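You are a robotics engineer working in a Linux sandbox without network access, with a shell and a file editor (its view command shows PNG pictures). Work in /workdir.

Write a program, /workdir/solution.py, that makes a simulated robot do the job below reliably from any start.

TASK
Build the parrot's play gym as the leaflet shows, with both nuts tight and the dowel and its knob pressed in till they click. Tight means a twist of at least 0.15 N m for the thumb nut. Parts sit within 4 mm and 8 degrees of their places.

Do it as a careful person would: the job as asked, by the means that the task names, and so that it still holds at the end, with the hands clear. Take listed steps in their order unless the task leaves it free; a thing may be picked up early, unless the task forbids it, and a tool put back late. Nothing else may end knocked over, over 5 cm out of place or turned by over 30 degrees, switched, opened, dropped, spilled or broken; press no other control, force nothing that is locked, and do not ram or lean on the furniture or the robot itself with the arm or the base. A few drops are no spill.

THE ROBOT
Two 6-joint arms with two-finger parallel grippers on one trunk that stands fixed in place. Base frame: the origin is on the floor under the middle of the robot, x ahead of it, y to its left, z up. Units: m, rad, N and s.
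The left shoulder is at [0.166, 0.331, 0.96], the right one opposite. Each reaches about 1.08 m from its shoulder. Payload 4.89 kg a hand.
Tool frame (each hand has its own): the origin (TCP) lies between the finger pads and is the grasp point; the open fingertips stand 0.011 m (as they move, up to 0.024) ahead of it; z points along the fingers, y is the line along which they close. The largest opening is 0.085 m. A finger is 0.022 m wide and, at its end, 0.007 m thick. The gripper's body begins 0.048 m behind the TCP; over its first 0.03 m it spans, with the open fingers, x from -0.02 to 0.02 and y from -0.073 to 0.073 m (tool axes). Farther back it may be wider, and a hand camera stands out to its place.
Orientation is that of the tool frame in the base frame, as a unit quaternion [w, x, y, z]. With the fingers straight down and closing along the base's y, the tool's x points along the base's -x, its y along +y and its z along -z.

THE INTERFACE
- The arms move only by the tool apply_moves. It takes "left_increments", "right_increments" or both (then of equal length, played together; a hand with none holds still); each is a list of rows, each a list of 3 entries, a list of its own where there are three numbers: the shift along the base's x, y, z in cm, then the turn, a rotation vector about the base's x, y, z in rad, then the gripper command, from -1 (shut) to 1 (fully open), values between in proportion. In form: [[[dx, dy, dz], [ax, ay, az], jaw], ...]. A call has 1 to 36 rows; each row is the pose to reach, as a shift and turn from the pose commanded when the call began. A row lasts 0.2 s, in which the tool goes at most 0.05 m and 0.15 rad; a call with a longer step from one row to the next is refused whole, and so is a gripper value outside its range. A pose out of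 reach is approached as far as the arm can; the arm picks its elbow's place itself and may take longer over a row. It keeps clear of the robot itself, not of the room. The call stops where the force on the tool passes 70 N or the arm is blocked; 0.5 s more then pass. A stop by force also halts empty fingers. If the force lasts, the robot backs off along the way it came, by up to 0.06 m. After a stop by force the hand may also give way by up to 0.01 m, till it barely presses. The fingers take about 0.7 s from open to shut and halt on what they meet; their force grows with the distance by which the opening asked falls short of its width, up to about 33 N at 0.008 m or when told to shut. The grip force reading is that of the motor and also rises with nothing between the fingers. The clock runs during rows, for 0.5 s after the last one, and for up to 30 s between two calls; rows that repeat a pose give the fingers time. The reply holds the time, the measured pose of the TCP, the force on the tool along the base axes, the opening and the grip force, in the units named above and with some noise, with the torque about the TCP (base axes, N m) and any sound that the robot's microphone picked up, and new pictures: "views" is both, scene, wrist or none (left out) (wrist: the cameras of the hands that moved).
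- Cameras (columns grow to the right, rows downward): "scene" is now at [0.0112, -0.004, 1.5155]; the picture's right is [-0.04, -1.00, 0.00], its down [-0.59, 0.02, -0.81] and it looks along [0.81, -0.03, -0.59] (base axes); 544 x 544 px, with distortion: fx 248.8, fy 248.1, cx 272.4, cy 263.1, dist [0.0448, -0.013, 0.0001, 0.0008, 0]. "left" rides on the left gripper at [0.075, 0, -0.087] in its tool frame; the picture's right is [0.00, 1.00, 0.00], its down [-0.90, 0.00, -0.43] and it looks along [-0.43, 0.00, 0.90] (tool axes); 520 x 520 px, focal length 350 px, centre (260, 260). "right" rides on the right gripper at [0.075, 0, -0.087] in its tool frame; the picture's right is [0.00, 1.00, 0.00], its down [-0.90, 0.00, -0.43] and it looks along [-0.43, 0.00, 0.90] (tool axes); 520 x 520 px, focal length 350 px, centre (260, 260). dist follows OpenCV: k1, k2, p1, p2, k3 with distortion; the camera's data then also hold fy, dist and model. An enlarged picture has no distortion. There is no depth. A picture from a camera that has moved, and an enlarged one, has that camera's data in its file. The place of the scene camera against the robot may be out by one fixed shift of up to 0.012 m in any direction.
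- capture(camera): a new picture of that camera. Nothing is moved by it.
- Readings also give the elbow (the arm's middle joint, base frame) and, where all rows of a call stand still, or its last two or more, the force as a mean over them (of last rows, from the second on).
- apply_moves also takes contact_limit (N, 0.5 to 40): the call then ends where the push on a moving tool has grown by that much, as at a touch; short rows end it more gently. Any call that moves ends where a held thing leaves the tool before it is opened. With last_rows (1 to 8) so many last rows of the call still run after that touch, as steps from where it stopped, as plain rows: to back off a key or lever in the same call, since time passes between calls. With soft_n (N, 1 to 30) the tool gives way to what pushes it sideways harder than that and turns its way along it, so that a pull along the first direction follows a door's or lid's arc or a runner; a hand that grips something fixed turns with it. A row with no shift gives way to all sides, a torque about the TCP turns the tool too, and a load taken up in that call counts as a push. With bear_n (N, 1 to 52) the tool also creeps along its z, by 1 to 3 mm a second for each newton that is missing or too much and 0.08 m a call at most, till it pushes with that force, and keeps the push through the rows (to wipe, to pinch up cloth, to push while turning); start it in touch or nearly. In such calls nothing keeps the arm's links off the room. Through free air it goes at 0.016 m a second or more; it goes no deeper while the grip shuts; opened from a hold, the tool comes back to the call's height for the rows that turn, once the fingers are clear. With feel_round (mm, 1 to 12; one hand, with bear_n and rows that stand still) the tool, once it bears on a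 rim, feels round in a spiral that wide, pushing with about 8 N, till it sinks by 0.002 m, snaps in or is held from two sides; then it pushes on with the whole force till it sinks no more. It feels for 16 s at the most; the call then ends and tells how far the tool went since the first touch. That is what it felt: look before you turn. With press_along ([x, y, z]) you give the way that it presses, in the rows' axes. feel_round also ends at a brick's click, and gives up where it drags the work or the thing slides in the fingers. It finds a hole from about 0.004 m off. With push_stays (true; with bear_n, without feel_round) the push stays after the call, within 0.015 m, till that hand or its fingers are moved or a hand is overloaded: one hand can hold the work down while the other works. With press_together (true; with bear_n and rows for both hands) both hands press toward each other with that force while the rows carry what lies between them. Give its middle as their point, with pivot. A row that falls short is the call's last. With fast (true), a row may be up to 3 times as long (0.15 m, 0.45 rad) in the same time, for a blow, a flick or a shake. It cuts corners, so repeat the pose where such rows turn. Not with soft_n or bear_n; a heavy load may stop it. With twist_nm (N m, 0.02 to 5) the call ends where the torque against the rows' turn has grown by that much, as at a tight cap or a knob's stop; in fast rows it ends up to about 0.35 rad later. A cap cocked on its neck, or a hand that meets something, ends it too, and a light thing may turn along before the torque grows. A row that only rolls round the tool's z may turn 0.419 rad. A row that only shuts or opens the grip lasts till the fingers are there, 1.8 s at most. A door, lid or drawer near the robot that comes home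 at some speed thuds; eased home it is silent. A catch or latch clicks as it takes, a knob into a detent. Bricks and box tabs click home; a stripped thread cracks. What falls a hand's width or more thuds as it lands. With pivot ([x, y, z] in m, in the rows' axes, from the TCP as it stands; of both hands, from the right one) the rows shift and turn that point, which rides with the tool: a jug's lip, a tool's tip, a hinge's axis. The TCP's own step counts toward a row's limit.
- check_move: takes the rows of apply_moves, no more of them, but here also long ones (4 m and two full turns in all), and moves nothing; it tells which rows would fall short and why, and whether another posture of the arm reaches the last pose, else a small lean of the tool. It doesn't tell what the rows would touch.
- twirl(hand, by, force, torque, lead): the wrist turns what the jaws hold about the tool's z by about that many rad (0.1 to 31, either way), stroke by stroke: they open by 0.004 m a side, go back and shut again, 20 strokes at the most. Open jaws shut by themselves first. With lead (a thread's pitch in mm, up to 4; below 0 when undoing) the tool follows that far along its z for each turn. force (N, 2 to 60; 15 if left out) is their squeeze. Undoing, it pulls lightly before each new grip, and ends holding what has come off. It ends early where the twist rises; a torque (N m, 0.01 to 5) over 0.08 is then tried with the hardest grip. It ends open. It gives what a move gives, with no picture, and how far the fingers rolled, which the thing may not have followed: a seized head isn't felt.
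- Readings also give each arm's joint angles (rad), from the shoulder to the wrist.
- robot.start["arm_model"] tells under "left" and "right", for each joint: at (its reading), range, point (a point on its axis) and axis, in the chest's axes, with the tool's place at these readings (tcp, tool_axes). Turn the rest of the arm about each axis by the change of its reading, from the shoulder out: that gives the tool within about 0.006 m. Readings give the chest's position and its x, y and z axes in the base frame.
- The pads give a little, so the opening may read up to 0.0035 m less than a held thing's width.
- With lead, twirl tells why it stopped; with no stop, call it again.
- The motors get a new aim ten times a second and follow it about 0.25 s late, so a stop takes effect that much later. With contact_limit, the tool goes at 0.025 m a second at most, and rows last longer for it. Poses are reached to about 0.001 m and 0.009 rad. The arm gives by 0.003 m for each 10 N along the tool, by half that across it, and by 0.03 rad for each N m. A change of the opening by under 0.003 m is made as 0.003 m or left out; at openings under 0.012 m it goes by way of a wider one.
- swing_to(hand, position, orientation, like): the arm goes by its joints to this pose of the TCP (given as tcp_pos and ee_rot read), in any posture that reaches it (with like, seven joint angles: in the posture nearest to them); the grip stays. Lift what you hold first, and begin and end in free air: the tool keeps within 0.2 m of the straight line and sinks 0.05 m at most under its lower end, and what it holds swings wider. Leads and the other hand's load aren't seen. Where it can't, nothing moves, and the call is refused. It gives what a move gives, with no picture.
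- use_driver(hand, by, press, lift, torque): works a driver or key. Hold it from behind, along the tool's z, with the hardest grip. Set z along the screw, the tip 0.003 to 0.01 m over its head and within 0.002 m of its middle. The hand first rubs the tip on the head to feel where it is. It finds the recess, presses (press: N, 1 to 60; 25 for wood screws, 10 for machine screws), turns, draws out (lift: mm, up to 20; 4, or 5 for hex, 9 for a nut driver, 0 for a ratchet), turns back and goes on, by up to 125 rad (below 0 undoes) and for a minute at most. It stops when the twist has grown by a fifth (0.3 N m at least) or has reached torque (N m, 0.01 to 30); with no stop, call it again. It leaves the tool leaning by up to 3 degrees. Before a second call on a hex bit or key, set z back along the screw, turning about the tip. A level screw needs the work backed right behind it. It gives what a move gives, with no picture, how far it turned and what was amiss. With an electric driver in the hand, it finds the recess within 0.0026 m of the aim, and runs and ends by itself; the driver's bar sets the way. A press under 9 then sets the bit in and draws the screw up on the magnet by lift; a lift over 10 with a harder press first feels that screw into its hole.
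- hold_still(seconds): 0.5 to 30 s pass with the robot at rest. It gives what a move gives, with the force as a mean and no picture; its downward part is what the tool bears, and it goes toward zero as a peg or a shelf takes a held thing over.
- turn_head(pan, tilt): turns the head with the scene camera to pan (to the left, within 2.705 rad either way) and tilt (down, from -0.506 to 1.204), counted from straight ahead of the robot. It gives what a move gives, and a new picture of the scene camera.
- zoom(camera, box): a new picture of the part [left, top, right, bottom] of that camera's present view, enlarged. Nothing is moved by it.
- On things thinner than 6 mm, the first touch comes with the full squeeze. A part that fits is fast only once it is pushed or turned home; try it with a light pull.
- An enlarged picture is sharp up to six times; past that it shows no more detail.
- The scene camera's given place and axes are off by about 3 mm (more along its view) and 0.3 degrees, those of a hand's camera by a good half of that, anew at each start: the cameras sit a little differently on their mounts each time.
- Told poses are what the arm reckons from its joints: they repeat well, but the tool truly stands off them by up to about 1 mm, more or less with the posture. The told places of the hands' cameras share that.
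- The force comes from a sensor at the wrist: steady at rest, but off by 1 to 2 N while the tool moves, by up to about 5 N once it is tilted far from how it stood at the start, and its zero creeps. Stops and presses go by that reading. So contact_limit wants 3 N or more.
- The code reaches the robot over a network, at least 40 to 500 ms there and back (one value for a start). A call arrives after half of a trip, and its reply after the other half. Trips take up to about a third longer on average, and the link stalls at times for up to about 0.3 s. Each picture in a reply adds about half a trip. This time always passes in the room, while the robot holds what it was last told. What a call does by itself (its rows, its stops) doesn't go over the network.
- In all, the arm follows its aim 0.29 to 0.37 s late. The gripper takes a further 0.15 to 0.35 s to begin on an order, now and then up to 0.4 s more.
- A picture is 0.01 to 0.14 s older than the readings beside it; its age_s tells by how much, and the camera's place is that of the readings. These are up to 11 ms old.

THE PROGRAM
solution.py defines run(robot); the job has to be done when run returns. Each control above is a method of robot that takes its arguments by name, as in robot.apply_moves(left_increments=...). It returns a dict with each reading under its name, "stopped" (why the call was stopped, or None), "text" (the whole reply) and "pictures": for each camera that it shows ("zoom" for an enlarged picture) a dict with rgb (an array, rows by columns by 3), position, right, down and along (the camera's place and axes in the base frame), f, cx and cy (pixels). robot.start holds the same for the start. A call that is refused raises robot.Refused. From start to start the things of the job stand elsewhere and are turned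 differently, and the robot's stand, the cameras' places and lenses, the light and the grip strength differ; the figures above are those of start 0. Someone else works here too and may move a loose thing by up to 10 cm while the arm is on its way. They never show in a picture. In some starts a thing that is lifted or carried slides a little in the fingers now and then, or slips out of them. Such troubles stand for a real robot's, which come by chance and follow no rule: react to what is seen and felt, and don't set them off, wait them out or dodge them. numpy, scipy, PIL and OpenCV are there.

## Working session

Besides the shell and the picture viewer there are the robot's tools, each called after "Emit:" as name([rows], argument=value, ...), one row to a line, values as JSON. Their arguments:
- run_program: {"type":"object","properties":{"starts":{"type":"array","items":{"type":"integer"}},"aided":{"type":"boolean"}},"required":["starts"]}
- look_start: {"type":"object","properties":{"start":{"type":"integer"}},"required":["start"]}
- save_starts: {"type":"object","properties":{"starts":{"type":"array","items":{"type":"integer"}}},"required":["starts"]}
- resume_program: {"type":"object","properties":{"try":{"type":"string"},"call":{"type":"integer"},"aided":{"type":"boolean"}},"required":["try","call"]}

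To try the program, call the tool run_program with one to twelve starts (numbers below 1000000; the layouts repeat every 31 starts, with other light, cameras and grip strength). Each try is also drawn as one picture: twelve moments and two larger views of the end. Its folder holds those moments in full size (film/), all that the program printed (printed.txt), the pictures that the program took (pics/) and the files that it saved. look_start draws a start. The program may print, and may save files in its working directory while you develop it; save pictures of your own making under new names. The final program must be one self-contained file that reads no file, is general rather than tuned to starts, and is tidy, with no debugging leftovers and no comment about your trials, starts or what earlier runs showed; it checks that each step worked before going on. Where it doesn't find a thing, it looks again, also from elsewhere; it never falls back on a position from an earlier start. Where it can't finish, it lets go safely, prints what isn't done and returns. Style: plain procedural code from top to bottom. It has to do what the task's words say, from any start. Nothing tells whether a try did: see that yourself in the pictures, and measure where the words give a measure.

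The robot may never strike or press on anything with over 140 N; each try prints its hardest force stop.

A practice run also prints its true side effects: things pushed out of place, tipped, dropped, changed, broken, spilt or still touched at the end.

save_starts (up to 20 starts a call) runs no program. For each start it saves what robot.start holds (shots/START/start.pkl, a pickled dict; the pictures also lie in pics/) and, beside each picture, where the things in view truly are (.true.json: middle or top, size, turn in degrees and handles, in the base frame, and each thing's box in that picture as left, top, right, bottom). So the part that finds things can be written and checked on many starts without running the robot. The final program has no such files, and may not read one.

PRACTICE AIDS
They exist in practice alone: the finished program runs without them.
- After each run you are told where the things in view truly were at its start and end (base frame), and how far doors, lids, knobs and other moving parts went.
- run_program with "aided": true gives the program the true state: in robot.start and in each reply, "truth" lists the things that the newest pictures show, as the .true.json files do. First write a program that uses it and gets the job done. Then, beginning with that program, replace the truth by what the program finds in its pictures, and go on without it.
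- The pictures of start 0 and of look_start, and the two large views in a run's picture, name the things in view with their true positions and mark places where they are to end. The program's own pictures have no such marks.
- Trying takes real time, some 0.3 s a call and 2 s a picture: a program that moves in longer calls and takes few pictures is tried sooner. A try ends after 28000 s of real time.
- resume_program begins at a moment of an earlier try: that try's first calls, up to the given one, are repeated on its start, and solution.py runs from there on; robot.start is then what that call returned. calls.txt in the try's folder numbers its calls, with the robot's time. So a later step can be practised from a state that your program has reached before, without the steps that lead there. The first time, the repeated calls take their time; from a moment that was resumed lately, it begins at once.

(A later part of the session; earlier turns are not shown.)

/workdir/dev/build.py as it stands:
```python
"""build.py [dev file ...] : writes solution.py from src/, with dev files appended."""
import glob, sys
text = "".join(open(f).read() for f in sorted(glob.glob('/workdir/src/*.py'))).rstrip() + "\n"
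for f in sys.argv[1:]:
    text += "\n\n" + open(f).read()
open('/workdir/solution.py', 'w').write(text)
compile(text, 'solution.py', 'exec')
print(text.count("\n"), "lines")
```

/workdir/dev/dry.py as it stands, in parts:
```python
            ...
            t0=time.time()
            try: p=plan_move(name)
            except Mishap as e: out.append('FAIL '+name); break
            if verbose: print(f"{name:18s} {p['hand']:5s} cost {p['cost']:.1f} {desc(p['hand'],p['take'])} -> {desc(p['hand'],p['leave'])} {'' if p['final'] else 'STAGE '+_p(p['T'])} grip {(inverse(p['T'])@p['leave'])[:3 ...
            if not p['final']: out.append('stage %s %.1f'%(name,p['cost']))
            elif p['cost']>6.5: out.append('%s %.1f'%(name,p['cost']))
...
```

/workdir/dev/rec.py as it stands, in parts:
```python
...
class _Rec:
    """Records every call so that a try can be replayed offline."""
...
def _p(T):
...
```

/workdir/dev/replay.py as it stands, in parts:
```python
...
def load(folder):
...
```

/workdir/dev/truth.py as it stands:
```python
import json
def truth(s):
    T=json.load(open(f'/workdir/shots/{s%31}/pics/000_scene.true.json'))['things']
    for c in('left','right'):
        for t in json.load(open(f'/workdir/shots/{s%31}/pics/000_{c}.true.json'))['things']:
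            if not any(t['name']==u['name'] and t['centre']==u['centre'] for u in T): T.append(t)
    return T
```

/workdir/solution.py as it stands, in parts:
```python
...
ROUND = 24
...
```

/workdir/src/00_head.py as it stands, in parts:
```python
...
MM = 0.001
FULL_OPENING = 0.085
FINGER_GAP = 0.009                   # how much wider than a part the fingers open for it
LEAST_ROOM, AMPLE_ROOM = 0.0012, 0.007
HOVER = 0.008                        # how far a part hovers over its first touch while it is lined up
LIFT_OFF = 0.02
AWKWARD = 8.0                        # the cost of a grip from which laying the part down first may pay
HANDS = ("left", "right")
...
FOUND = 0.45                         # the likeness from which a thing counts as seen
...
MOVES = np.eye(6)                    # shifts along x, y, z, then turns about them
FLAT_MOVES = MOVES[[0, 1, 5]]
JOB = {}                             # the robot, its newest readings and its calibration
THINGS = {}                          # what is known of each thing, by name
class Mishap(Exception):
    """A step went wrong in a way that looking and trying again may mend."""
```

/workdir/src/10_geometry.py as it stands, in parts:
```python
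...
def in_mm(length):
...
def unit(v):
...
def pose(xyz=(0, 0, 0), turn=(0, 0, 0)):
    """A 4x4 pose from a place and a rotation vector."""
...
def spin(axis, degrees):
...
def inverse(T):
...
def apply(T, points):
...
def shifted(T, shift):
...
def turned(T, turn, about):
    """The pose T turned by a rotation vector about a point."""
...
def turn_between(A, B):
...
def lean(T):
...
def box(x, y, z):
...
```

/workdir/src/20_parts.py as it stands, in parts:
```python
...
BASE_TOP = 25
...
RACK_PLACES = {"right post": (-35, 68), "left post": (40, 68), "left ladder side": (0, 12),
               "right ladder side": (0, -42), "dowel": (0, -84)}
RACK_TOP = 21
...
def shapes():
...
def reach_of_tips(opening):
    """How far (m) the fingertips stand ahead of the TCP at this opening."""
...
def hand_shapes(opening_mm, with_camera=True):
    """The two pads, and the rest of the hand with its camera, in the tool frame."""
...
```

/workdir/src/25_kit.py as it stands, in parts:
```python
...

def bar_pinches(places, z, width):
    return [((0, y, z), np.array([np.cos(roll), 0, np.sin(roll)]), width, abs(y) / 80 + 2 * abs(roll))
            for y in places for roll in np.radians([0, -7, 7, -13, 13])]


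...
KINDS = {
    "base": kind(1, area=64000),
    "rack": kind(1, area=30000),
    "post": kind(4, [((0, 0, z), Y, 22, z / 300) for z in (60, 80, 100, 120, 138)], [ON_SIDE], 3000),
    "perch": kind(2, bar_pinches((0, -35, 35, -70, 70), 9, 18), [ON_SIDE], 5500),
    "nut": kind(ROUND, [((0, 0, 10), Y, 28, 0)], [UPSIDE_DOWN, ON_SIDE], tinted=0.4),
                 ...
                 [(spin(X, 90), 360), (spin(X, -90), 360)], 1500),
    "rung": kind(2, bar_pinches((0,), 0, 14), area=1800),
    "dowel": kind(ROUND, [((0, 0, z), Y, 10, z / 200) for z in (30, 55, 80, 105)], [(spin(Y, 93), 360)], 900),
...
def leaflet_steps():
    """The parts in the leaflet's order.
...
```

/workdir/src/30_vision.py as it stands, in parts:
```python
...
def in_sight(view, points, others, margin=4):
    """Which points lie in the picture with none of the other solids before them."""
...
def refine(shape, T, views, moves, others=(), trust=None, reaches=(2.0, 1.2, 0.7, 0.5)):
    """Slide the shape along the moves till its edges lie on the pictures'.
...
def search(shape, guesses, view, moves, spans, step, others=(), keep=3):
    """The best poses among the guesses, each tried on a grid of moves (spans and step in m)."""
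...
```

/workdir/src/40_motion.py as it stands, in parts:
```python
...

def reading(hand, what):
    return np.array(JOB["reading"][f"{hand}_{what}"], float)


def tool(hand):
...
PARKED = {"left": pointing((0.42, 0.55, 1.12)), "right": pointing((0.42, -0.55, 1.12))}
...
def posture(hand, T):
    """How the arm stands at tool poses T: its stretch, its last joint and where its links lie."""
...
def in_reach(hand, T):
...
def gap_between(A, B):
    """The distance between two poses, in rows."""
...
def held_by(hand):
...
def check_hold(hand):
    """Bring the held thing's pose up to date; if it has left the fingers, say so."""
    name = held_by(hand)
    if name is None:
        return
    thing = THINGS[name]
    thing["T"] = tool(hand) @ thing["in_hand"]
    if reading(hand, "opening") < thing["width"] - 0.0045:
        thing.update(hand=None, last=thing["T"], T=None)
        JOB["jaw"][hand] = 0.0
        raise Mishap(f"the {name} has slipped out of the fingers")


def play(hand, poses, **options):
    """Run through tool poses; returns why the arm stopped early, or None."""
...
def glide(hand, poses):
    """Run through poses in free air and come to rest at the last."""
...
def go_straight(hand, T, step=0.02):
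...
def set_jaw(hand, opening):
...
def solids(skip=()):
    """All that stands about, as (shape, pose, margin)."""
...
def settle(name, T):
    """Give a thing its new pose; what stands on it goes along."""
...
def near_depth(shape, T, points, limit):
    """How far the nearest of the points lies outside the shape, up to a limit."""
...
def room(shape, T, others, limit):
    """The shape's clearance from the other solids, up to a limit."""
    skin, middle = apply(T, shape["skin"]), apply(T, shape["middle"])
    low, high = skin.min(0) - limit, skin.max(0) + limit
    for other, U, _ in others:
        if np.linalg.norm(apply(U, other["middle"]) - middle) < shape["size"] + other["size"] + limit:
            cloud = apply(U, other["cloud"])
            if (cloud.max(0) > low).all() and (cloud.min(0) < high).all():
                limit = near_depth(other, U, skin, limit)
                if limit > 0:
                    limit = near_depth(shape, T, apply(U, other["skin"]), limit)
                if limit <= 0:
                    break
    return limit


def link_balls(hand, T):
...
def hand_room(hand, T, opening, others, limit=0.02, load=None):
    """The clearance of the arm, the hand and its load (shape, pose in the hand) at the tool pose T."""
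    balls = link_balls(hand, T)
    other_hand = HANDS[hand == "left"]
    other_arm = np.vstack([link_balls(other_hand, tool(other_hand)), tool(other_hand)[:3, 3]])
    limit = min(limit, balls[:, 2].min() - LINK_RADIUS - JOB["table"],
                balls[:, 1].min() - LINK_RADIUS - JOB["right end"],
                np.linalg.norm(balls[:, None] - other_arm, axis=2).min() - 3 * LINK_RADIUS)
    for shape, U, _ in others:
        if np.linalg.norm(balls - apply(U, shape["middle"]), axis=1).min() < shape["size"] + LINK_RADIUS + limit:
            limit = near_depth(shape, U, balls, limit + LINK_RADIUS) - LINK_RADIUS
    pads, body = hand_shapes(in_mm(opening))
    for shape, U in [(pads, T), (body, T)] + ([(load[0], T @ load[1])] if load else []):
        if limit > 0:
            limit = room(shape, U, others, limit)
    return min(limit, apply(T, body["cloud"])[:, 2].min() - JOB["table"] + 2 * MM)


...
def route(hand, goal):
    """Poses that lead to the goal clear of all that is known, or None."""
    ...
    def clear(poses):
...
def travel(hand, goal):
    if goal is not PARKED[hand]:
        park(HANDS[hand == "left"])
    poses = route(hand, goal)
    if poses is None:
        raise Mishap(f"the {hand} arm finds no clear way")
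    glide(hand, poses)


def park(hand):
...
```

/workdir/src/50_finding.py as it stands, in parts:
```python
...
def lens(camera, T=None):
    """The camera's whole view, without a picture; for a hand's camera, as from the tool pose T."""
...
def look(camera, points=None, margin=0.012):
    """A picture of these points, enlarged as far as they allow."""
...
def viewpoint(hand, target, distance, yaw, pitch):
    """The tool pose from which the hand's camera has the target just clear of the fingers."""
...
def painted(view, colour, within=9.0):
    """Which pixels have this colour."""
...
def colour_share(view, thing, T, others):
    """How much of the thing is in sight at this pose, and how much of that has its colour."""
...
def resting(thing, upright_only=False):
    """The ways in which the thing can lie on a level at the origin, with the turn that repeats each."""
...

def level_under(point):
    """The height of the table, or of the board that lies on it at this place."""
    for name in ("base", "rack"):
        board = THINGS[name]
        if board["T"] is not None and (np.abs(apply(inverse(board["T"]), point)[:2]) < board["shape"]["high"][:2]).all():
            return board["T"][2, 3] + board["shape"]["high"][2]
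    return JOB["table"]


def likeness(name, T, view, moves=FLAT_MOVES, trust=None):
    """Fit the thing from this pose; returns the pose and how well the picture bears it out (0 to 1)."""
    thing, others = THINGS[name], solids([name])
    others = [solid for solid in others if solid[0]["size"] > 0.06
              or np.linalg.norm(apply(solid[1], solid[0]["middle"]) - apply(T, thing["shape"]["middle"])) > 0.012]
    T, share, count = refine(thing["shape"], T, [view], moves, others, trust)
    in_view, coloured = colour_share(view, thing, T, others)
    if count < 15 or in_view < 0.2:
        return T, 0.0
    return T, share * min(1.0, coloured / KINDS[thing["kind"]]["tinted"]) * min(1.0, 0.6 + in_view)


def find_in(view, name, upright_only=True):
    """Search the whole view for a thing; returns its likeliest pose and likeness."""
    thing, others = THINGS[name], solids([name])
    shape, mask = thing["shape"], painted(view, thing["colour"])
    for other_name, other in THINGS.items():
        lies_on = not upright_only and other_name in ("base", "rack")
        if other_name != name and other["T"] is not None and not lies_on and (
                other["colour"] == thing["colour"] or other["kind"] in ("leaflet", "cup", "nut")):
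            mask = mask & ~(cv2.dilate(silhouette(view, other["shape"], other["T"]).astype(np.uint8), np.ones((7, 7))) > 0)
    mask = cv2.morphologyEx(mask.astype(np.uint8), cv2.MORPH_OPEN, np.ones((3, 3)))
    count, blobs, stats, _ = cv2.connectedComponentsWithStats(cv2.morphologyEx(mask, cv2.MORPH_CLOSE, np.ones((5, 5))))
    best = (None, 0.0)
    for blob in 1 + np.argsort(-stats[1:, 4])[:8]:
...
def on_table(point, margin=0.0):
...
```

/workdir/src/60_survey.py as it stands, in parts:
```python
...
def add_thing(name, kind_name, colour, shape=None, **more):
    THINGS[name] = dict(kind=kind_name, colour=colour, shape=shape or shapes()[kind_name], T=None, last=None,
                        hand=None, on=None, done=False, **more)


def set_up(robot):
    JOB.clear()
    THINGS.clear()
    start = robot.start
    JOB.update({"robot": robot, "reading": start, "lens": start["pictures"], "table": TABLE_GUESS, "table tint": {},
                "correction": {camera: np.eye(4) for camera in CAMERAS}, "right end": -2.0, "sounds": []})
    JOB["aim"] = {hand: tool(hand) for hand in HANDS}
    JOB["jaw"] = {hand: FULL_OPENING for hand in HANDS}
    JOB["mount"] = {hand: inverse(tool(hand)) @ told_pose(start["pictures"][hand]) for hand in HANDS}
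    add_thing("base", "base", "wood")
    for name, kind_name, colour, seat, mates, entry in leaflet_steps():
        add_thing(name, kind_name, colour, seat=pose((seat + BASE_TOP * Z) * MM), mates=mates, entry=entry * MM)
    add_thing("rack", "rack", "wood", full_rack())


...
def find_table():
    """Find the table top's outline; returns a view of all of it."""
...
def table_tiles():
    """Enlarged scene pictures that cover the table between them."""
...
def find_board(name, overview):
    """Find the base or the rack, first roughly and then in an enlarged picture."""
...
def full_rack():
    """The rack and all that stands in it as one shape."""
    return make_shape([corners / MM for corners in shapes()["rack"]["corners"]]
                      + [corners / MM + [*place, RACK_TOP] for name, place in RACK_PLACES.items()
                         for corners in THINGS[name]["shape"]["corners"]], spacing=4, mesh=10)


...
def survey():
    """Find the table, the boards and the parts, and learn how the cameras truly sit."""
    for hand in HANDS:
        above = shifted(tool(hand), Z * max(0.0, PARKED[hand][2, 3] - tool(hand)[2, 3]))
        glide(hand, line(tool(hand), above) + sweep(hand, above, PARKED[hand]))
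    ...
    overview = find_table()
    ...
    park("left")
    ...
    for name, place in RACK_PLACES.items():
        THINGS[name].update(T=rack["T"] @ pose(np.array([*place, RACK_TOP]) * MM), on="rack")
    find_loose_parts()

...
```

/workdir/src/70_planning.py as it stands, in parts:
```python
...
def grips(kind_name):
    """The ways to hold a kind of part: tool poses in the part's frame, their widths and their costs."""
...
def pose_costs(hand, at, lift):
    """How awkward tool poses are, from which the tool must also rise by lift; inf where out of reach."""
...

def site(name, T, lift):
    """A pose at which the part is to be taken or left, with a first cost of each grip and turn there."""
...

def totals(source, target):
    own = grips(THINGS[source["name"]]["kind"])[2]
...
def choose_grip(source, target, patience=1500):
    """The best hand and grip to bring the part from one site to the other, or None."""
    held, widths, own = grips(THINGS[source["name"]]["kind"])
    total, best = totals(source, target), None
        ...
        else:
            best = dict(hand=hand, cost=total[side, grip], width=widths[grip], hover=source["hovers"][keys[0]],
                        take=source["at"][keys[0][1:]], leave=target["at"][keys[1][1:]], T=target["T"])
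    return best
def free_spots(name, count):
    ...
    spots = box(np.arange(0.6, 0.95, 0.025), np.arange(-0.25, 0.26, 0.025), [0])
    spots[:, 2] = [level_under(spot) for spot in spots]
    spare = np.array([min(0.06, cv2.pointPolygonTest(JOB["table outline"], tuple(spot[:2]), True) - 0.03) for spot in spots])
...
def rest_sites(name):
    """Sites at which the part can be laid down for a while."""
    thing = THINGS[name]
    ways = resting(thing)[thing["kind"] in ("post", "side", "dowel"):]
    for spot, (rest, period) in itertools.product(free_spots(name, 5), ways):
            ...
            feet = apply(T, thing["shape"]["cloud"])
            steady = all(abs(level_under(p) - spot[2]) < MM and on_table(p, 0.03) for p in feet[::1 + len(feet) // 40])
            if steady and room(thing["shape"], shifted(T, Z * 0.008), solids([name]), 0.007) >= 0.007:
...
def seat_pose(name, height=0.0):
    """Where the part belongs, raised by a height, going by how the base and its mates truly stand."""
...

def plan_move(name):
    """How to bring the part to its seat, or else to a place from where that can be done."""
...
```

View /workdir/dev/a.png

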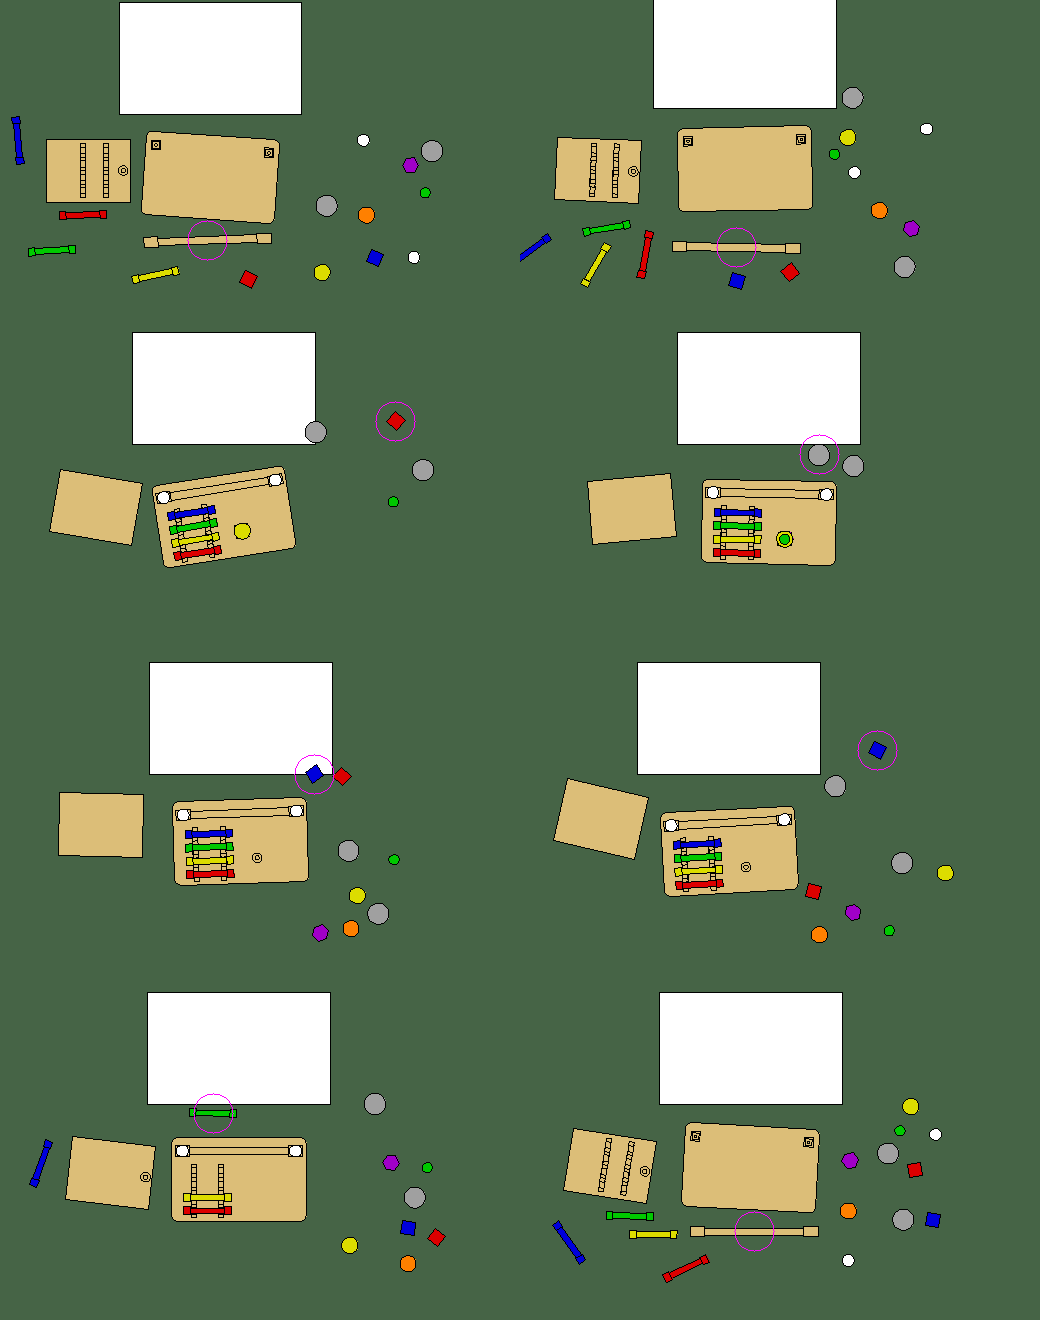

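```bash
cd /workdir && python - <<'E'
s=open('src/25_kit.py').read()
s=s.replace('''def bar_pinches(places, z, width):
    return [((0, y, z), np.array([np.cos(roll), 0, np.sin(roll)]), width, abs(y) / 80 + 2 * abs(roll))
            for y in places for roll in np.radians([0, -7, 7, -13, 13])]''','''def bar_pinches(places, rolls, z, width):
    return [((0, y, z), np.array([np.cos(roll), 0, s * np.sin(roll)]), width, abs(y) / 80 + roll)
            for y in places for roll in np.radians(rolls) for s in ((1, -1) if roll else (1,))]''')
s=s.replace("bar_pinches((0, -35, 35, -70, 70), 9, 18)","bar_pinches((0, -60, 60), (0, 7, 13, 22, 32), 9, 18)").replace("bar_pinches((0,), 0, 14)","bar_pinches((0,), (0, 7, 13), 0, 14)")
open('src/25_kit.py','w').write(s)

s=open('src/50_finding.py').read()
a=s.index('def level_under('); b=s.index('def likeness(')
s=s[:a]+'''def level_under(points):
    """The height of the table, or of the board that lies on it, at these places."""
    level = np.full(np.shape(points)[:-1], JOB["table"])
    for board in (THINGS["base"], THINGS["rack"]):
        if board["T"] is not None:
            high = shapes()[board["kind"]]["high"]
            over = (np.abs(apply(inverse(board["T"]), points)[..., :2]) < high[:2]).all(-1)
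            level = np.where(over, JOB["table"] + high[2], level)
    return level


'''+s[b:]
open('src/50_finding.py','w').write(s)

s=open('src/70_planning.py').read()
a=s.index('def site('); b=s.index('def totals(')
s=s[:a]+'''def site(name, T, lift, skew=0):
    """A pose at which the part is to be taken or left, with a first cost of each grip and turn there.

    With a skew (degrees) the fingers come down that far askew, and turn the part as they close."""
    thing = THINGS[name]
    held, widths, _ = grips(thing["kind"])
    gripped = turned(T, Z * np.radians(skew), apply(T, thing["shape"]["middle"]))
    at = (gripped @ KINDS[thing["kind"]]["turns"])[None] @ held[:, None]
    gap = FINGER_GAP + 0.6 * MM * abs(skew)
    lowest = (at[..., 2, 3] + reach_of_tips(widths)[:, None] * at[..., 2, 2] - 0.011 * np.abs(at[..., 2, 0])
              - ((widths[:, None] + gap) / 2 + 0.007) * np.abs(at[..., 2, 1]))
    floor = apply(T, thing["shape"]["cloud"])[:, 2].min()
    if thing["kind"] in ("perch", "rung"):
        floor = level_under(at[..., :3, 3] + 0.02 * at[..., :3, 2])
    over_floor = (lowest - floor) / MM
    usable = (over_floor > 1.5) & (at[..., 2, 2] < -0.2)
    costs = {hand: np.full(usable.shape, np.inf) for hand in HANDS}
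    for hand in HANDS:
        costs[hand][usable] = (pose_costs(hand, at[usable], lift) + 0.5 * np.maximum(0, 2.5 - over_floor[usable])
                               + abs(skew) / 15)
    return dict(name=name, T=T, gripped=gripped, gap=gap, lift=lift, at=at, costs=costs, hovers={})


def way_out(hand, name, T, at, opening, spare=AMPLE_ROOM):
    """A clear way for the open hand from the part at T: the pose where it ends and its clearance."""
    others, part = solids([name]), [(THINGS[name]["shape"], T, 0.0)]
    best = (None, 0.0)
    for way in (-at[:3, 2], unit(Z - at[:3, 2]), Z):
        least = spare
        for distance in np.arange(0.012, 0.2, 0.012):
            U = shifted(at, way * distance)
            least = hand_room(hand, U, opening, others, least) if in_reach(hand, U) else 0.0
            if least <= best[1] or min(room(shape, U, part, 2 * MM) for shape in hand_shapes(in_mm(opening))) < 2 * MM:
                break
            if distance > 0.03 and all(hand_room(hand, U, o, part + others, 0.01) >= 0.01 for o in (0.0, opening)):
                best = U, least
                break
        if best[1] >= spare:
            break
    return best


def access(hand, place, at, width):
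    """For the tool pose at which a part is held at a site: where the empty hand hovers, and the least clearance."""
    name, opening = place["name"], width + place["gap"]
    others, part = solids([name]), [(THINGS[name]["shape"], place["T"], 0.0)]
    if min(room(hand_shapes(in_mm(o))[1], at, part, 2 * MM) for o in (width, opening)) < 2 * MM:
        return None, 0.0
    spare = hand_room(hand, at, opening, others, AMPLE_ROOM)
    for height in np.linspace(0, place["lift"], int(place["lift"] / 0.015) + 2):
        if spare > LEAST_ROOM:
            spare = hand_room(hand, shifted(at, Z * height), width, others, spare)
    return way_out(hand, name, place["T"], at, opening, spare) if spare > LEAST_ROOM else (None, 0.0)


def check_site(place, hand, grip, turn):
    """Add to a first cost what the lack of room makes of it."""
    hover, spare = access(hand, place, place["at"][grip, turn], grips(THINGS[place["name"]]["kind"])[1][grip])
    place["hovers"][hand, grip, turn] = hover
    place["costs"][hand][grip, turn] += (AMPLE_ROOM - spare) / (3 * MM) if spare > LEAST_ROOM else np.inf


'''+s[b:]
s=s.replace('''            best = dict(hand=hand, cost=total[side, grip], width=widths[grip], hover=source["hovers"][keys[0]],
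                        take=source["at"][keys[0][1:]], leave=target["at"][keys[1][1:]], T=target["T"])''','''            best = dict(hand=hand, cost=total[side, grip], width=widths[grip], source=source, target=target,
                        hover=source["hovers"][keys[0]], take=source["at"][keys[0][1:]],
                        leave=target["at"][keys[1][1:]])''')
s=s.replace("    held, widths, own = grips(THINGS[source","    _, widths, own = grips(THINGS[source")
s=s.replace("    spots[:, 2] = [level_under(spot) for spot in spots]","    spots[:, 2] = level_under(spots)")
s=s.replace('''    ways = resting(thing)[''','''    if name == "perch":
        for y in (-0.02, 0.01, -0.06):
            T = THINGS["base"]["T"] @ pose((-0.07, y, BASE_TOP * MM)) @ spin(Z, 90)
            if room(thing["shape"], T, solids([name, "base"]), 0.005) >= 0.005:
                yield site(name, T, LIFT_OFF)
    ways = resting(thing)[''')
s=s.replace('''steady = all(abs(level_under(p) - spot[2]) < MM and on_table(p, 0.03) for p in feet[::1 + len(feet) // 40])''','''steady = (level_under(feet) == spot[2]).all() and all(on_table(p, 0.03) for p in feet[::1 + len(feet) // 40])''')
a=s.index('def plan_move(')
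s=s[:a]+'''def plan_detour(name, source, seat, best=None):
    """A plan that lays the part down where a better grip can be had, if that beats the best so far."""
    bounds = [(totals(source, rest).min() + totals(rest, seat).min(), rest) for rest in rest_sites(name)]
    for bound, rest in sorted(bounds, key=lambda pair: pair[0])[:25]:
        if bound >= (best["cost"] - (not best["final"]) if best else np.inf):
            break
        first = choose_grip(source, rest, 500)
        second = first and choose_grip(rest, seat, 500)
        if second and (best is None or first["cost"] + second["cost"] < best["cost"]):
            best = dict(first, final=False, cost=first["cost"] + second["cost"])
    return best


def plan_move(name, straight=True):
    """How to bring the part to its seat, or else to a place from where that can be done; None if there's no way."""
    thing = THINGS[name]
    lift = thing["entry"] + HOVER if thing["on"] else LIFT_OFF
    source, seat = site(name, thing["T"], lift), site(name, seat_pose(name), thing["entry"] + HOVER)
    best = choose_grip(source, seat) if straight else None
    best = best and dict(best, final=True)
    if best is None or best["cost"] > AWKWARD:
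        best = plan_detour(name, source, seat, best)
    for skew in (15, -15, 30, -30, 45, -45) if best is None and not thing["on"] else ():
        askew = site(name, thing["T"], lift, skew)
        if room(thing["shape"], shifted(askew["gripped"], Z * 3 * MM), solids([name]), 2 * MM) >= 2 * MM:
            best = plan_detour(name, askew, seat, best)
    return best


'''
open('src/70_planning.py','w').write(s)
s=open('dev/dry.py').read()
s=s.replace("""            try: p=plan_move(name)
            except Mishap as e: out.append('FAIL '+name); break
""","""            p=plan_move(name)
            if p is None: out.append('FAIL '+name); break
            p['T']=p['target']['T']
""")
open('dev/dry.py','w').write(s)
E
export OMP_NUM_THREADS=1 OPENBLAS_NUM_THREADS=1; (python dev/dry.py -v 3 9 7 0 2>&1 | grep -E "perch|^[0-9]" > /tmp/a.txt &) ; python dev/dry.py -v 4 12 15 2>&1 | grep -E "STAGE|^[0-9]"; sleep 5; cat /tmp/a.txt
```

```text
red block          right cost 6.4 t50 a-27 undr s0.802 -> t50 a60 undr s0.513 STAGE (650.0 75.0 740.0 y60.0 l0.0) grip [-10.  -1.  26.] 1.6s
4 (861.0 86.0 740.0 y9.0 l0.0) 26s ['stage red block 6.4']
blue block         right cost 7.6 t50 a-13 undr s0.803 -> t50 a30 undr s0.511 STAGE (650.0 75.0 740.0 y30.0 l0.0) grip [-11.  -1.  27.] 1.6s
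12 (851.0 121.0 740.0 y3.0 l0.0) 17s ['stage blue block 7.6']
15 (855.0 50.0 740.0 y0.0 l0.0) 23s ['FAIL green rung']
perch              left  cost 4.1 t0 a0 undr s0.626 -> t0 a0 undr s0.701 STAGE (814.9 132.9 765.0 y86.0 l0.0) grip [ 0.  0. 29.] 2.3s
perch              left  cost 2.4 t22 a86 undr s0.676 -> t22 a-4 undr s0.751  grip [-3. 60. 15.] 0.1s
3 (884.0 118.0 740.0 y-4.0 l0.0) 22s ['stage perch 4.1', 'stage left nut 3.9', 'stage blue rung 3.2']
perch              left  cost 4.2 t0 a0 undr s0.619 -> t0 a0 undr s0.734 STAGE (833.8 91.8 765.0 y91.0 l0.0) grip [ 0.  0. 29.] 0.6s
perch              left  cost 2.5 t24 a66 undr s0.683 -> t24 a-24 undr s0.764  grip [-3. 61. 15.] 0.1s
9 (904.0 83.0 740.0 y1.0 l0.0) 11s ['stage perch 4.2']
perch              left  cost 4.1 t0 a0 undr s0.650 -> t0 a0 undr s0.718 STAGE (813.6 83.6 765.0 y87.0 l0.0) grip [ 0.  0. 29.] 0.7s
perch              left  cost 2.4 t22 a87 undr s0.702 -> t22 a-3 undr s0.764  grip [-3. 59. 15.] 0.1s
7 (883.0 70.0 740.0 y-3.0 l0.0) 12s ['stage perch 4.1']
perch              left  cost 4.8 t31 a-72 undr s0.496 -> t31 a-78 undr s0.795  grip [-3. 64. 30.] 0.1s
0 (889.0 73.0 740.0 y0.0 l0.0) 15s ['stage left nut 4.5', 'stage blue rung 4.7']
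```

```bash
cd /workdir && cat > src/75_looking.py <<'E'
# ---------------------------------------------------------------- looking again

def shown(view, name):
    """The share of a thing that the view has in sight."""
    return colour_share(view, THINGS[name], THINGS[name]["T"], solids([name]))[0]


def sight(view, name):
    """Measure a thing anew about where it is believed to stand; False if it isn't there."""
    thing = THINGS[name]
    moves = MOVES[:2] if len(KINDS[thing["kind"]]["turns"]) == ROUND and lean(thing["T"]) % 179 < 5 else FLAT_MOVES
    starts = search(thing["shape"], [thing["T"]], view, moves, (0.006, 0.006, 0.003), MM, solids([name]))
    T, score = max((likeness(name, T, view, moves) for T in [thing["T"]] + starts), key=lambda found: found[1])
    if score > FOUND and thing["on"] == "rack":
        settle("rack", shifted(THINGS["rack"]["T"], apply(T, (0, 0, 0)) - thing["T"][:3, 3]))
    if score > FOUND:
        thing["T"] = T
    return score > FOUND


def vantage(hand, target, distance):
    """Tool poses from which the hand's camera has the target in sight, steepest view first."""
    others, found = solids(), []
    for yaw, pitch in itertools.product(range(-180, 180, 30), (-45, -25, 0, 20)):
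        T = viewpoint(hand, target, distance, yaw, pitch)
        cost = pose_costs(hand, T, 0.0)
        if cost < np.inf and in_sight(lens(hand, T), target[None] + 0.01 * Z, others)[0]:
            found.append((cost + abs(pitch + 25) / 25, T))
    return (T for _, T in sorted(found, key=lambda pair: pair[0])
            if hand_room(hand, T, FULL_OPENING, others, 0.025) >= 0.025)


def look_at(target, distance):
    """A hand's picture of a place, or None if neither hand can get one."""
    for hand in sorted(HANDS, key=lambda hand: (hand == "left") != (target[1] > 0)):
        for T in itertools.islice(vantage(hand, target, distance), 3) if held_by(hand) is None else ():
            park(other(hand))
            if route(hand, T):
                travel(hand, T)
                return look(hand)
    return None


def hidden_places(name):
    """Places on the table to search from above: first the last known one, then what the head can't see."""
    low, high = JOB["table outline"].min(0) + 0.05, JOB["table outline"].max(0) - 0.05
    spots = box(np.arange(low[0], min(high[0], 1.16), 0.02), np.arange(low[1], high[1], 0.02), [0])
    spots[:, 2] = level_under(spots) + 0.012
    others = solids([name])
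    spots = spots[[all(near_depth(shape, T, spot[None], MM) > 0 for shape, T, _ in others) for spot in spots]]
    worth = np.where(in_sight(lens("scene"), spots, others), 0.03, 1.0)
    if THINGS[name]["last"] is not None:
        worth *= 1 + 20 * np.exp(-np.linalg.norm(spots[:, :2] - THINGS[name]["last"][:2, 3], axis=1) / 0.08)
    near = np.linalg.norm(spots[:, None, :2] - spots[:, :2], axis=2) < 0.11
    for _ in range(14):
        best = (near @ worth).argmax()
        yield spots[best]
        worth[near[best]] *= 0.01


def locate(name, places=14):
    """Search for a part with the head's camera, then from above with the hands'; False if it isn't found."""
    thing = THINGS[name]
    thing.update(last=thing["last"] if thing["T"] is None else thing["T"], T=None, on=None, done=False)
    for hand in HANDS:
        park(hand)
    T, score = max((find_in(view, name) for view in table_tiles()), key=lambda found: found[1])
    for spot in itertools.islice(hidden_places(name), places):
        if score > 1.4 * FOUND:
            break
        view = look_at(spot if score < 0.5 * FOUND else apply(T, thing["shape"]["middle"]), 0.3)
        T, score = find_in(view, name) if view else (T, 0.0)
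        if score > FOUND:
            break
    if score > FOUND:
        thing["T"] = T
    return score > FOUND


def locate_board(name):
    """Find the base or the rack again, with all that stands on it."""
    for hand in HANDS:
        park(hand)
    board, riders = THINGS[name], [thing for thing in THINGS.values() if thing["on"] == name]
    places = [inverse(board["T"]) @ thing["T"] for thing in riders]
    before = board["T"]
    for thing in riders + [board]:
        thing["T"] = None
    try:
        board["shape"] = loaded_rack() if name == "rack" else board["shape"]
        find_board(name, find_table())
    finally:
        board.update(shape=shapes()[name], T=before if board["T"] is None else board["T"])
        for thing, place in zip(riders, places):
            thing["T"] = board["T"] @ place


def fit_in_hand(view, name):
    """See how the part sits between the pads."""
    thing = THINGS[name]
    start, closing = view["tool"] @ thing["in_hand"], view["tool"][:3, 1]
    up = unit(Z - closing * closing[2])
    moves = np.kron(np.eye(2), [np.cross(closing, up), up, closing])[[0, 1, 5, 2, 3, 4]]
    shape, others = thing["shape"], solids()
    steady = refine(shape, start, [view], moves, others, (1.5 * MM, 0.2 * MM, 0.005, 0.7 * MM, 0.003, 0.003))
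    guesses = [turned(start, closing * angle, view["tool"][:3, 3]) for angle in np.radians(np.arange(-30, 31, 3))]
    slipped = max((refine(shape, T, [view], moves, others, (4 * MM, 4 * MM, 0.1, 0.7 * MM, 0.02, 0.02))
                   for T in [start] + search(shape, guesses, view, moves[:2], (0.015, 0.015), MM, others)),
                  key=lambda fit: fit[1] * fit[2])
    T, share, _ = slipped if slipped[1] > steady[1] + 0.08 else steady
    thing.update(T=T, in_hand=inverse(view["tool"]) @ T)
    return share


def fit_base(view, held=()):
    """Measure the base anew if enough of it is in the view; False if it isn't where it was."""
    base, others = THINGS["base"], solids(["base"]) + list(held)
    T, share, count = refine(base["shape"], base["T"], [view], FLAT_MOVES, others, (3 * MM, 3 * MM, 0.01),
                             (4, 2.5, 1.5, 0.8, 0.5))
    if count >= 60 and share > 0.4:
        settle("base", T)
    return count < 60 or share > 0.4


def fit_mate(view, name, held=()):
    """Measure how a built-in part leans."""
    thing = THINGS[name]
    lever = thing["T"][:3, 3] - apply(thing["T"], thing["shape"]["middle"])
    moves = np.array([[*np.cross(lever, axis), *axis] for axis in (X, Y)] + list(MOVES[:2]))
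    T, share, count = refine(thing["shape"], thing["T"], [view], moves, solids([name]) + list(held),
                             (0.01, 0.01, 0.4 * MM, 0.4 * MM), (3, 2, 1.2, 0.7, 0.5))
    if count >= 20 and share > 0.35:
        thing["T"] = T


E
cat > src/80_handling.py <<'E'
# ---------------------------------------------------------------- taking and placing

def feel_along(hand, poses, limit):
    """Run through poses until the tool meets something; True if it did."""
    return play(hand, poses, contact_limit=limit) is not None


def take(name, plan):
    """Pick the part up; False if it has to be planned for anew."""
    hand, thing, source = plan["hand"], THINGS[name], plan["source"]
    JOB["jaw"][hand] = min(plan["width"] + source["gap"], JOB["jaw"][hand])
    travel(hand, plan["hover"])
    view = look(hand)
    if not sight(view, name):
        return find_again(view, name)
    change = thing["T"] @ inverse(source["T"])
    at, hover = change @ plan["take"], change @ plan["hover"]
    if gap_between(at, plan["take"]) > 0.04:
        if not in_reach(hand, at) or access(hand, dict(source, T=thing["T"]), at, plan["width"])[0] is None:
            return False
    JOB["jaw"][hand] = plan["width"] + source["gap"]
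    glide(hand, line(tool(hand), hover) + [hover] * 2)
    if not feel_along(hand, line(hover, at, 0.005) + [at], 7):
        set_jaw(hand, 0.0)
    width = float(reading(hand, "opening"))
    if JOB["jaw"][hand] > 0 or not -0.004 < width - plan["width"] < source["gap"] - FINGER_GAP + 0.002:
        set_jaw(hand, plan["width"] + source["gap"])
        go_straight(hand, hover)
        raise Mishap(f"the fingers did not get hold of the {name}")
    gripped = change @ (source["gripped"] if width < plan["width"] + 0.002 else source["T"])
    relabel = inverse(source["gripped"]) @ plan["take"] @ inverse(plan["leave"]) @ plan["target"]["T"]
    thing.update(hand=hand, on=None, width=width, in_hand=inverse(tool(hand)) @ gripped @ relabel)
    if feel_along(hand, line(at, shifted(at, Z * source["lift"]), 0.004), 18):
        raise Mishap(f"the {name} does not come up")
    return True


def find_again(view, name):
    """After a part was not where it had been: search for it, and return False to have it planned for anew."""
    thing = THINGS[name]
    if thing["on"] == "rack":
        locate_board("rack")
        if sight(look("scene", apply(thing["T"], thing["shape"]["cloud"]), 0.03), name):
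            return False
    T, score = find_in(view, name)
    if score > 1.4 * FOUND:
        thing.update(T=T, on=None)
    elif not locate(name):
        raise Mishap(f"the {name} is nowhere to be seen")
    return False


def line_up(hand, name, goal, height, built_in):
    """Hold the part at a height over its goal, going by a picture of both."""
    thing = THINGS[name]
    for _ in range(4):
        view = look(hand)
        fit_in_hand(view, name)
        held = [(thing["shape"], thing["T"], MM)]
        if built_in and not fit_base(view, held):
            raise Mishap("the base is not where it was")
        for mate in thing["mates"] if built_in else ():
            fit_mate(view, mate, held)
        correction = goal(height) @ inverse(thing["T"])
        T = correction @ tool(hand)
        if not in_reach(hand, shifted(T, -0.003 * T[:3, 2])):
            raise Mishap(f"the {name} has shifted too far in the fingers")
        off = np.linalg.norm(apply(correction @ thing["T"], thing["shape"]["cloud"])
                             - apply(thing["T"], thing["shape"]["cloud"]), axis=1).max()
        JOB["aim"][hand] = tool(hand)
        thing["in_hand"] = inverse(tool(hand)) @ thing["T"]
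        if off < 2 * MM:
            return
        go_straight(hand, T, 0.01)


def lower(hand, name, goal, top, entry, limit):
    """Lower the part towards its goal until it meets something; returns how far it stays short."""
    thing, heights, height = THINGS[name], [top, top], top
    while height > -1.5 * MM:
        height -= 1.3 * MM if height < 6 * MM or -5 * MM < height - entry < 3 * MM else 3.5 * MM
        heights.append(height)
    feel_along(hand, [goal(height) @ inverse(thing["in_hand"]) for height in heights], limit)
    return thing["T"][2, 3] - goal(0.0)[2, 3]


def let_go(hand, name):
    """Open the fingers and draw the hand away from the part."""
    thing = THINGS[name]
    thing.update(hand=None, last=thing["T"])
    opening = thing["width"] + FINGER_GAP
    set_jaw(hand, opening)
    away = way_out(hand, name, thing["T"], tool(hand), opening)[0]
    go_straight(hand, shifted(tool(hand), -0.05 * tool(hand)[:3, 2]) if away is None else away, 0.012)


def lay_down(hand, name, T):
    """Put the part down at a resting pose."""
    thing = THINGS[name]

    def goal(height):
        return shifted(T, Z * height)

    travel(hand, goal(LIFT_OFF) @ inverse(thing["in_hand"]))
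    line_up(hand, name, goal, LIFT_OFF, False)
    lower(hand, name, goal, LIFT_OFF, 0.0, 3.5)
    let_go(hand, name)
    thing["T"] = T


def insert(hand, name):
    """Bring the held part to its seat, and see that it got there."""
    thing = THINGS[name]
    goal, top = functools.partial(seat_pose, name), thing["entry"] + HOVER
    travel(hand, goal(top) @ inverse(thing["in_hand"]))
    line_up(hand, name, goal, top, True)
    short = lower(hand, name, goal, top, thing["entry"], 5)
    print(name, "short", short)
    let_go(hand, name)
    thing.update(T=seat_pose(name), on="base", done=True)


E
cat > src/90_job.py <<'E'
# ---------------------------------------------------------------- the job

def build_in(name):
    thing = THINGS[name]
    for _ in range(8):
        if thing["T"] is None and not locate(name):
            raise Mishap(f"the {name} is nowhere to be seen")
        plan = plan_move(name)
        if plan is None:
            raise Mishap(f"there is no grip that brings the {name} to its place")
        if take(name, plan):
            if plan["final"]:
                insert(plan["hand"], name)
                return
            lay_down(plan["hand"], name, plan["target"]["T"])
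    raise Mishap(f"the {name} could not be built in")


def run(robot):
    set_up(robot)
    survey()
    for name, *_ in leaflet_steps():
        build_in(name)
E
python - <<'E'
s=open('/workdir/src/40_motion.py').read()
s=s.replace('''def reading(hand, what):''','''def other(hand):
    return HANDS[hand == "left"]


def reading(hand, what):''')
s=s.replace('''    other_hand = HANDS[hand == "left"]
    other_arm = np.vstack([link_balls(other_hand, tool(other_hand)), tool(other_hand)[:3, 3]])''','''    other_arm = np.vstack([link_balls(other(hand), PARKED[other(hand)]), PARKED[other(hand)][:3, 3]])''')
s=s.replace('park(HANDS[hand == "left"])','park(other(hand))')
s=s.replace('for other, U, _ in others:\n        if np.linalg.norm(apply(U, other["middle"]) - middle) < shape["size"] + other["size"] + limit:\n            cloud = apply(U, other["cloud"])','for solid, U, _ in others:\n        if np.linalg.norm(apply(U, solid["middle"]) - middle) < shape["size"] + solid["size"] + limit:\n            cloud = apply(U, solid["cloud"])')
s=s.replace('near_depth(other, U, skin, limit)','near_depth(solid, U, skin, limit)').replace('apply(U, other["skin"])','apply(U, solid["skin"])')
s=s.replace('''< thing["width"] - 0.0045:''','''< 0.45 * thing["width"]:''')
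open('/workdir/src/40_motion.py','w').write(s)
import re
for f in ('50_finding','70_planning'):
    s=open(f'/workdir/src/{f}.py').read()
    s=s.replace('other_name, other in','other_name, known in').replace('other["','known["')
    if f=='50_finding':
        s=s.replace('def find_in(view, name, upright_only=True):','def find_in(view, name):')
        s=s.replace('''    shape, mask = thing["shape"], painted(view, thing["colour"])''','''    shape, mask, upright_only = thing["shape"], painted(view, thing["colour"]), not thing["fell"]''')
    open(f'/workdir/src/{f}.py','w').write(s)
s=open('/workdir/src/40_motion.py').read()
s=s.replace('thing.update(hand=None, last=thing["T"], T=None)','thing.update(hand=None, last=thing["T"], T=None, fell=True)')
open('/workdir/src/40_motion.py','w').write(s)
s=open('/workdir/src/60_survey.py').read()
s=s.replace('hand=None, on=None, done=False, **more)','hand=None, on="rack" if name in RACK_PLACES else None, fell=False, done=False, **more)')
s=s.replace('full_rack()','loaded_rack()').replace('''for name, place in RACK_PLACES.items()
                         for corners in''','''for name, place in RACK_PLACES.items()
                         if THINGS[name]["on"] == "rack" for corners in''')
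s=s.replace('''THINGS[name].update(T=rack["T"] @ pose(np.array([*place, RACK_TOP]) * MM), on="rack")''','''THINGS[name]["T"] = rack["T"] @ pose(np.array([*place, RACK_TOP]) * MM)''')
open('/workdir/src/60_survey.py','w').write(s)
E
cat > dev/trace.py <<'E'
import json as _js
_CFG = _js.load(open("/workdir/dev/cfg.json")) if "_CFG" not in globals() else _CFG
_LOG = None
def _say(*a):
    global _LOG
    line = "[%d %.0fs] " % (JOB["robot"].n + JOB.get("n0", 0), JOB["reading"]["time_s"]) + " ".join(str(x) for x in a)
    if type(JOB["robot"]._r).__name__ == "Replay":
        print(line); return
    if _LOG is None: _LOG = open("trace.txt", "w")
    _LOG.write(line + "\n"); _LOG.flush()
def _d(A, B):
    """B against A: shift mm, turn deg"""
    return "d(%.1f %.1f %.1f | %.1f %.1f %.1f)" % (*((B[:3, 3] - A[:3, 3]) * 1000), *np.degrees(turn_between(A, B)))
def _desc(hand, T):
    f = T[:3, 2]
    return "t%.0f a%.0f %s s%.3f" % (np.degrees(np.arccos(min(1, -f[2]))), np.degrees(np.arctan2(f[1], f[0])), 'over' if T[2, 0] > 0.05 else 'undr', posture(hand, T)['stretch'])
def _wrap(name, after, before=None):
    if name not in globals(): return
    f = globals()[name]
    def g(*a, **k):
        s = before(*a, **k) if before else None
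        try:
            r = f(*a, **k)
        except Mishap as e:
            if not getattr(e, "told", False):
                e.told = True; _say("MISHAP in", name, e)
            raise
        if after: after(r, s, *a, **k)
        return r
    globals()[name] = g
def _save(tag):
    if type(JOB["robot"]._r).__name__ == "Replay": return
    _os.makedirs("ck", exist_ok=True)
    _pk.dump((THINGS, {k: v for k, v in JOB.items() if k not in ("robot", "reading")}, JOB["robot"].n), open("ck/%d.pkl" % (JOB["robot"].n + JOB.get("n0", 0)), "wb"))
    _say("== checkpoint", tag)
def _plan(p, s, name, *a, **k):
    _say("plan", name, None if p is None else "%s c%.1f %s -> %s %s grip %s (%.0fs)" % (p["hand"], p["cost"], _desc(p["hand"], p["take"]), _desc(p["hand"], p["leave"]), "" if p["final"] else "STAGE" + _p(p["target"]["T"]), ((inverse(p["target"]["T"]) @ p["leave"])[:3, 3] * 1000).round(), _tm.process_time() - s))
_wrap("plan_move", _plan, lambda *a, **k: _tm.process_time())
_wrap("sight", lambda r, s, view, name: _say(" sight", name, r, _d(s, THINGS[name]["T"])), lambda view, name: THINGS[name]["T"])
_wrap("fit_in_hand", lambda r, s, view, name: _say(" in hand %.2f" % r, _d(s, THINGS[name]["T"])), lambda view, name: view["tool"] @ THINGS[name]["in_hand"])
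_wrap("fit_base", lambda r, s, *a: _say(" base", r, _d(s, THINGS["base"]["T"])), lambda *a: THINGS["base"]["T"])
_wrap("fit_mate", lambda r, s, view, name, *a: _say(" mate", name, _d(s, THINGS[name]["T"]), "lean %.2f" % lean(THINGS[name]["T"])), lambda view, name, *a: THINGS[name]["T"])
def _force(hand): return "F%s T%s o%.1f" % (reading(hand, "wrist_force").round(1), reading(hand, "wrist_torque").round(2), reading(hand, "opening") * 1000)
_wrap("lower", lambda r, s, hand, name, *a: _say(" lower short %.1f" % (r * 1000), "dF", (reading(hand, "wrist_force") - s).round(1), "stopped" if JOB["reading"]["stopped"] else "-"), lambda hand, *a: reading(hand, "wrist_force"))
_wrap("take", lambda r, s, name, plan: _say(" take", r, _force(plan["hand"])))
_wrap("locate", lambda r, s, name, *a: _say(" locate", name, r, _p(THINGS[name]["T"])))
_wrap("locate_board", lambda r, s, name: _say(" locate board", name, _p(THINGS[name]["T"])))
_wrap("build_in", None, lambda name: _save(name))
for _n in ("travel", "glide", "play", "insert", "lay_down", "line_up"): _wrap(_n, None)
_call0 = call
def call(action, **k):
    r = _call0(action, **k)
    extra = {a: b for a, b in r.items() if a not in JOB.setdefault("keys", set(JOB["robot"].start) | {"pictures", "stopped", "text"})}
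    if extra: _say("  extra", extra)
    if r.get("stopped") and "as much as was asked" not in r["stopped"]: _say("  STOP", r["stopped"])
    return r
def _begin(robot):
    """Set up, from a checkpoint if the config names one; True if resumed."""
    robot = _Rec(robot)
    if not _CFG.get("load"):
        _set_up0(robot); return False
    things, job, n = _pk.load(open(_CFG["load"], "rb"))
    THINGS.clear(); THINGS.update(things); JOB.clear(); JOB.update(job)
    for t in THINGS.values():
        if t["kind"] in shapes(): t["shape"] = shapes()[t["kind"]]
    JOB.update(robot=robot, n0=n + job.get("n0", 0), reading=robot.start)
    if "left_tcp_pos" not in robot.start: call("hold_still", seconds=0.5)
    return True
_set_up0 = set_up
E
cat > dev/t_steps.py <<'E'
def run(robot):
    try:
        if not _begin(robot): survey()
        for name, *_ in leaflet_steps():
            if name == _CFG.get("until"): _save(name); break
            if not THINGS[name]["done"] and name not in _CFG.get("skip", []): build_in(name)
    except Exception:
        print(_tb.format_exc()[-700:])
E
echo '{"until":"left nut"}' > dev/cfg.json; python dev/build.py dev/rec.py dev/trace.py dev/t_steps.py
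```

```text
1750 lines
```

Emit:
run_program(starts=[0])

```text
start 0: the program ran to its end; ended at 164 s after 69 calls; force stops 0; side effects: none; picture: runs/011_start0/film.png
truly, at the start (base frame, m): play gym base middle [0.889, 0.073, 0.752], turned -90.0 degrees; perch post middle [0.86, 0.479, 0.841], turned -94.0 degrees; perch post middle [0.934, 0.474, 0.841], turned -94.0 degrees; long perch middle [0.67, 0.01, 0.749], turned -84.0 degrees; ladder side middle [0.891, 0.421, 0.814], turned -94.0 degrees; ladder side middle [0.887, 0.367, 0.814], turned -94.0 degrees; red rung middle [0.671, 0.272, 0.749], turned -95.0 degrees; yellow rung middle [0.738, 0.44, 0.749], turned -31.0 degrees; green rung middle [0.765, 0.314, 0.749], turned -103.0 degrees; blue rung middle [1.026, 0.389, 0.749], turned -122.0 degrees; blue chew block middle [0.764, -0.171, 0.749], turned 35.0 degrees; orange chew wheel middle [0.96, -0.388, 0.748], turned -40.0 degrees; purple chew block middle [0.873, -0.13, 0.749], turned -68.0 degrees; yellow chew wheel middle [0.692, -0.246, 0.748], turned -127.0 degrees; red chew block middle [0.694, -0.418, 0.749], turned -127.0 degrees; feed cup middle [0.845, -0.255, 0.758], turned 152.0 degrees
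truly, at the end (base frame, m): play gym base middle [0.891, 0.073, 0.752], turned -89.0 degrees; perch post middle [0.961, -0.061, 0.844], turned -89.0 degrees; perch post middle [0.957, 0.209, 0.844], turned -89.0 degrees; long perch middle [0.959, 0.074, 0.924], turned -89.0 degrees; ladder side middle [0.891, 0.421, 0.814], turned -94.0 degrees; ladder side middle [0.887, 0.367, 0.814], turned -94.0 degrees; red rung middle [0.671, 0.272, 0.749], turned -95.0 degrees; yellow rung middle [0.738, 0.44, 0.749], turned -31.0 degrees; green rung middle [0.765, 0.314, 0.749], turned -103.0 degrees; blue rung middle [1.026, 0.389, 0.749], turned -122.0 degrees; blue chew block middle [0.764, -0.171, 0.749], turned 35.0 degrees; orange chew wheel middle [0.96, -0.388, 0.748], turned -40.0 degrees; purple chew block middle [0.873, -0.13, 0.749], turned -68.0 degrees; yellow chew wheel middle [0.692, -0.246, 0.748], turned -127.0 degrees; red chew block middle [0.694, -0.418, 0.749], turned -127.0 degrees; feed cup middle [0.845, -0.255, 0.758], turned 152.0 degrees
right post short 0.00747731521726791
left post short -0.0012548651852644088
perch short -5.612617072270343e-05
```

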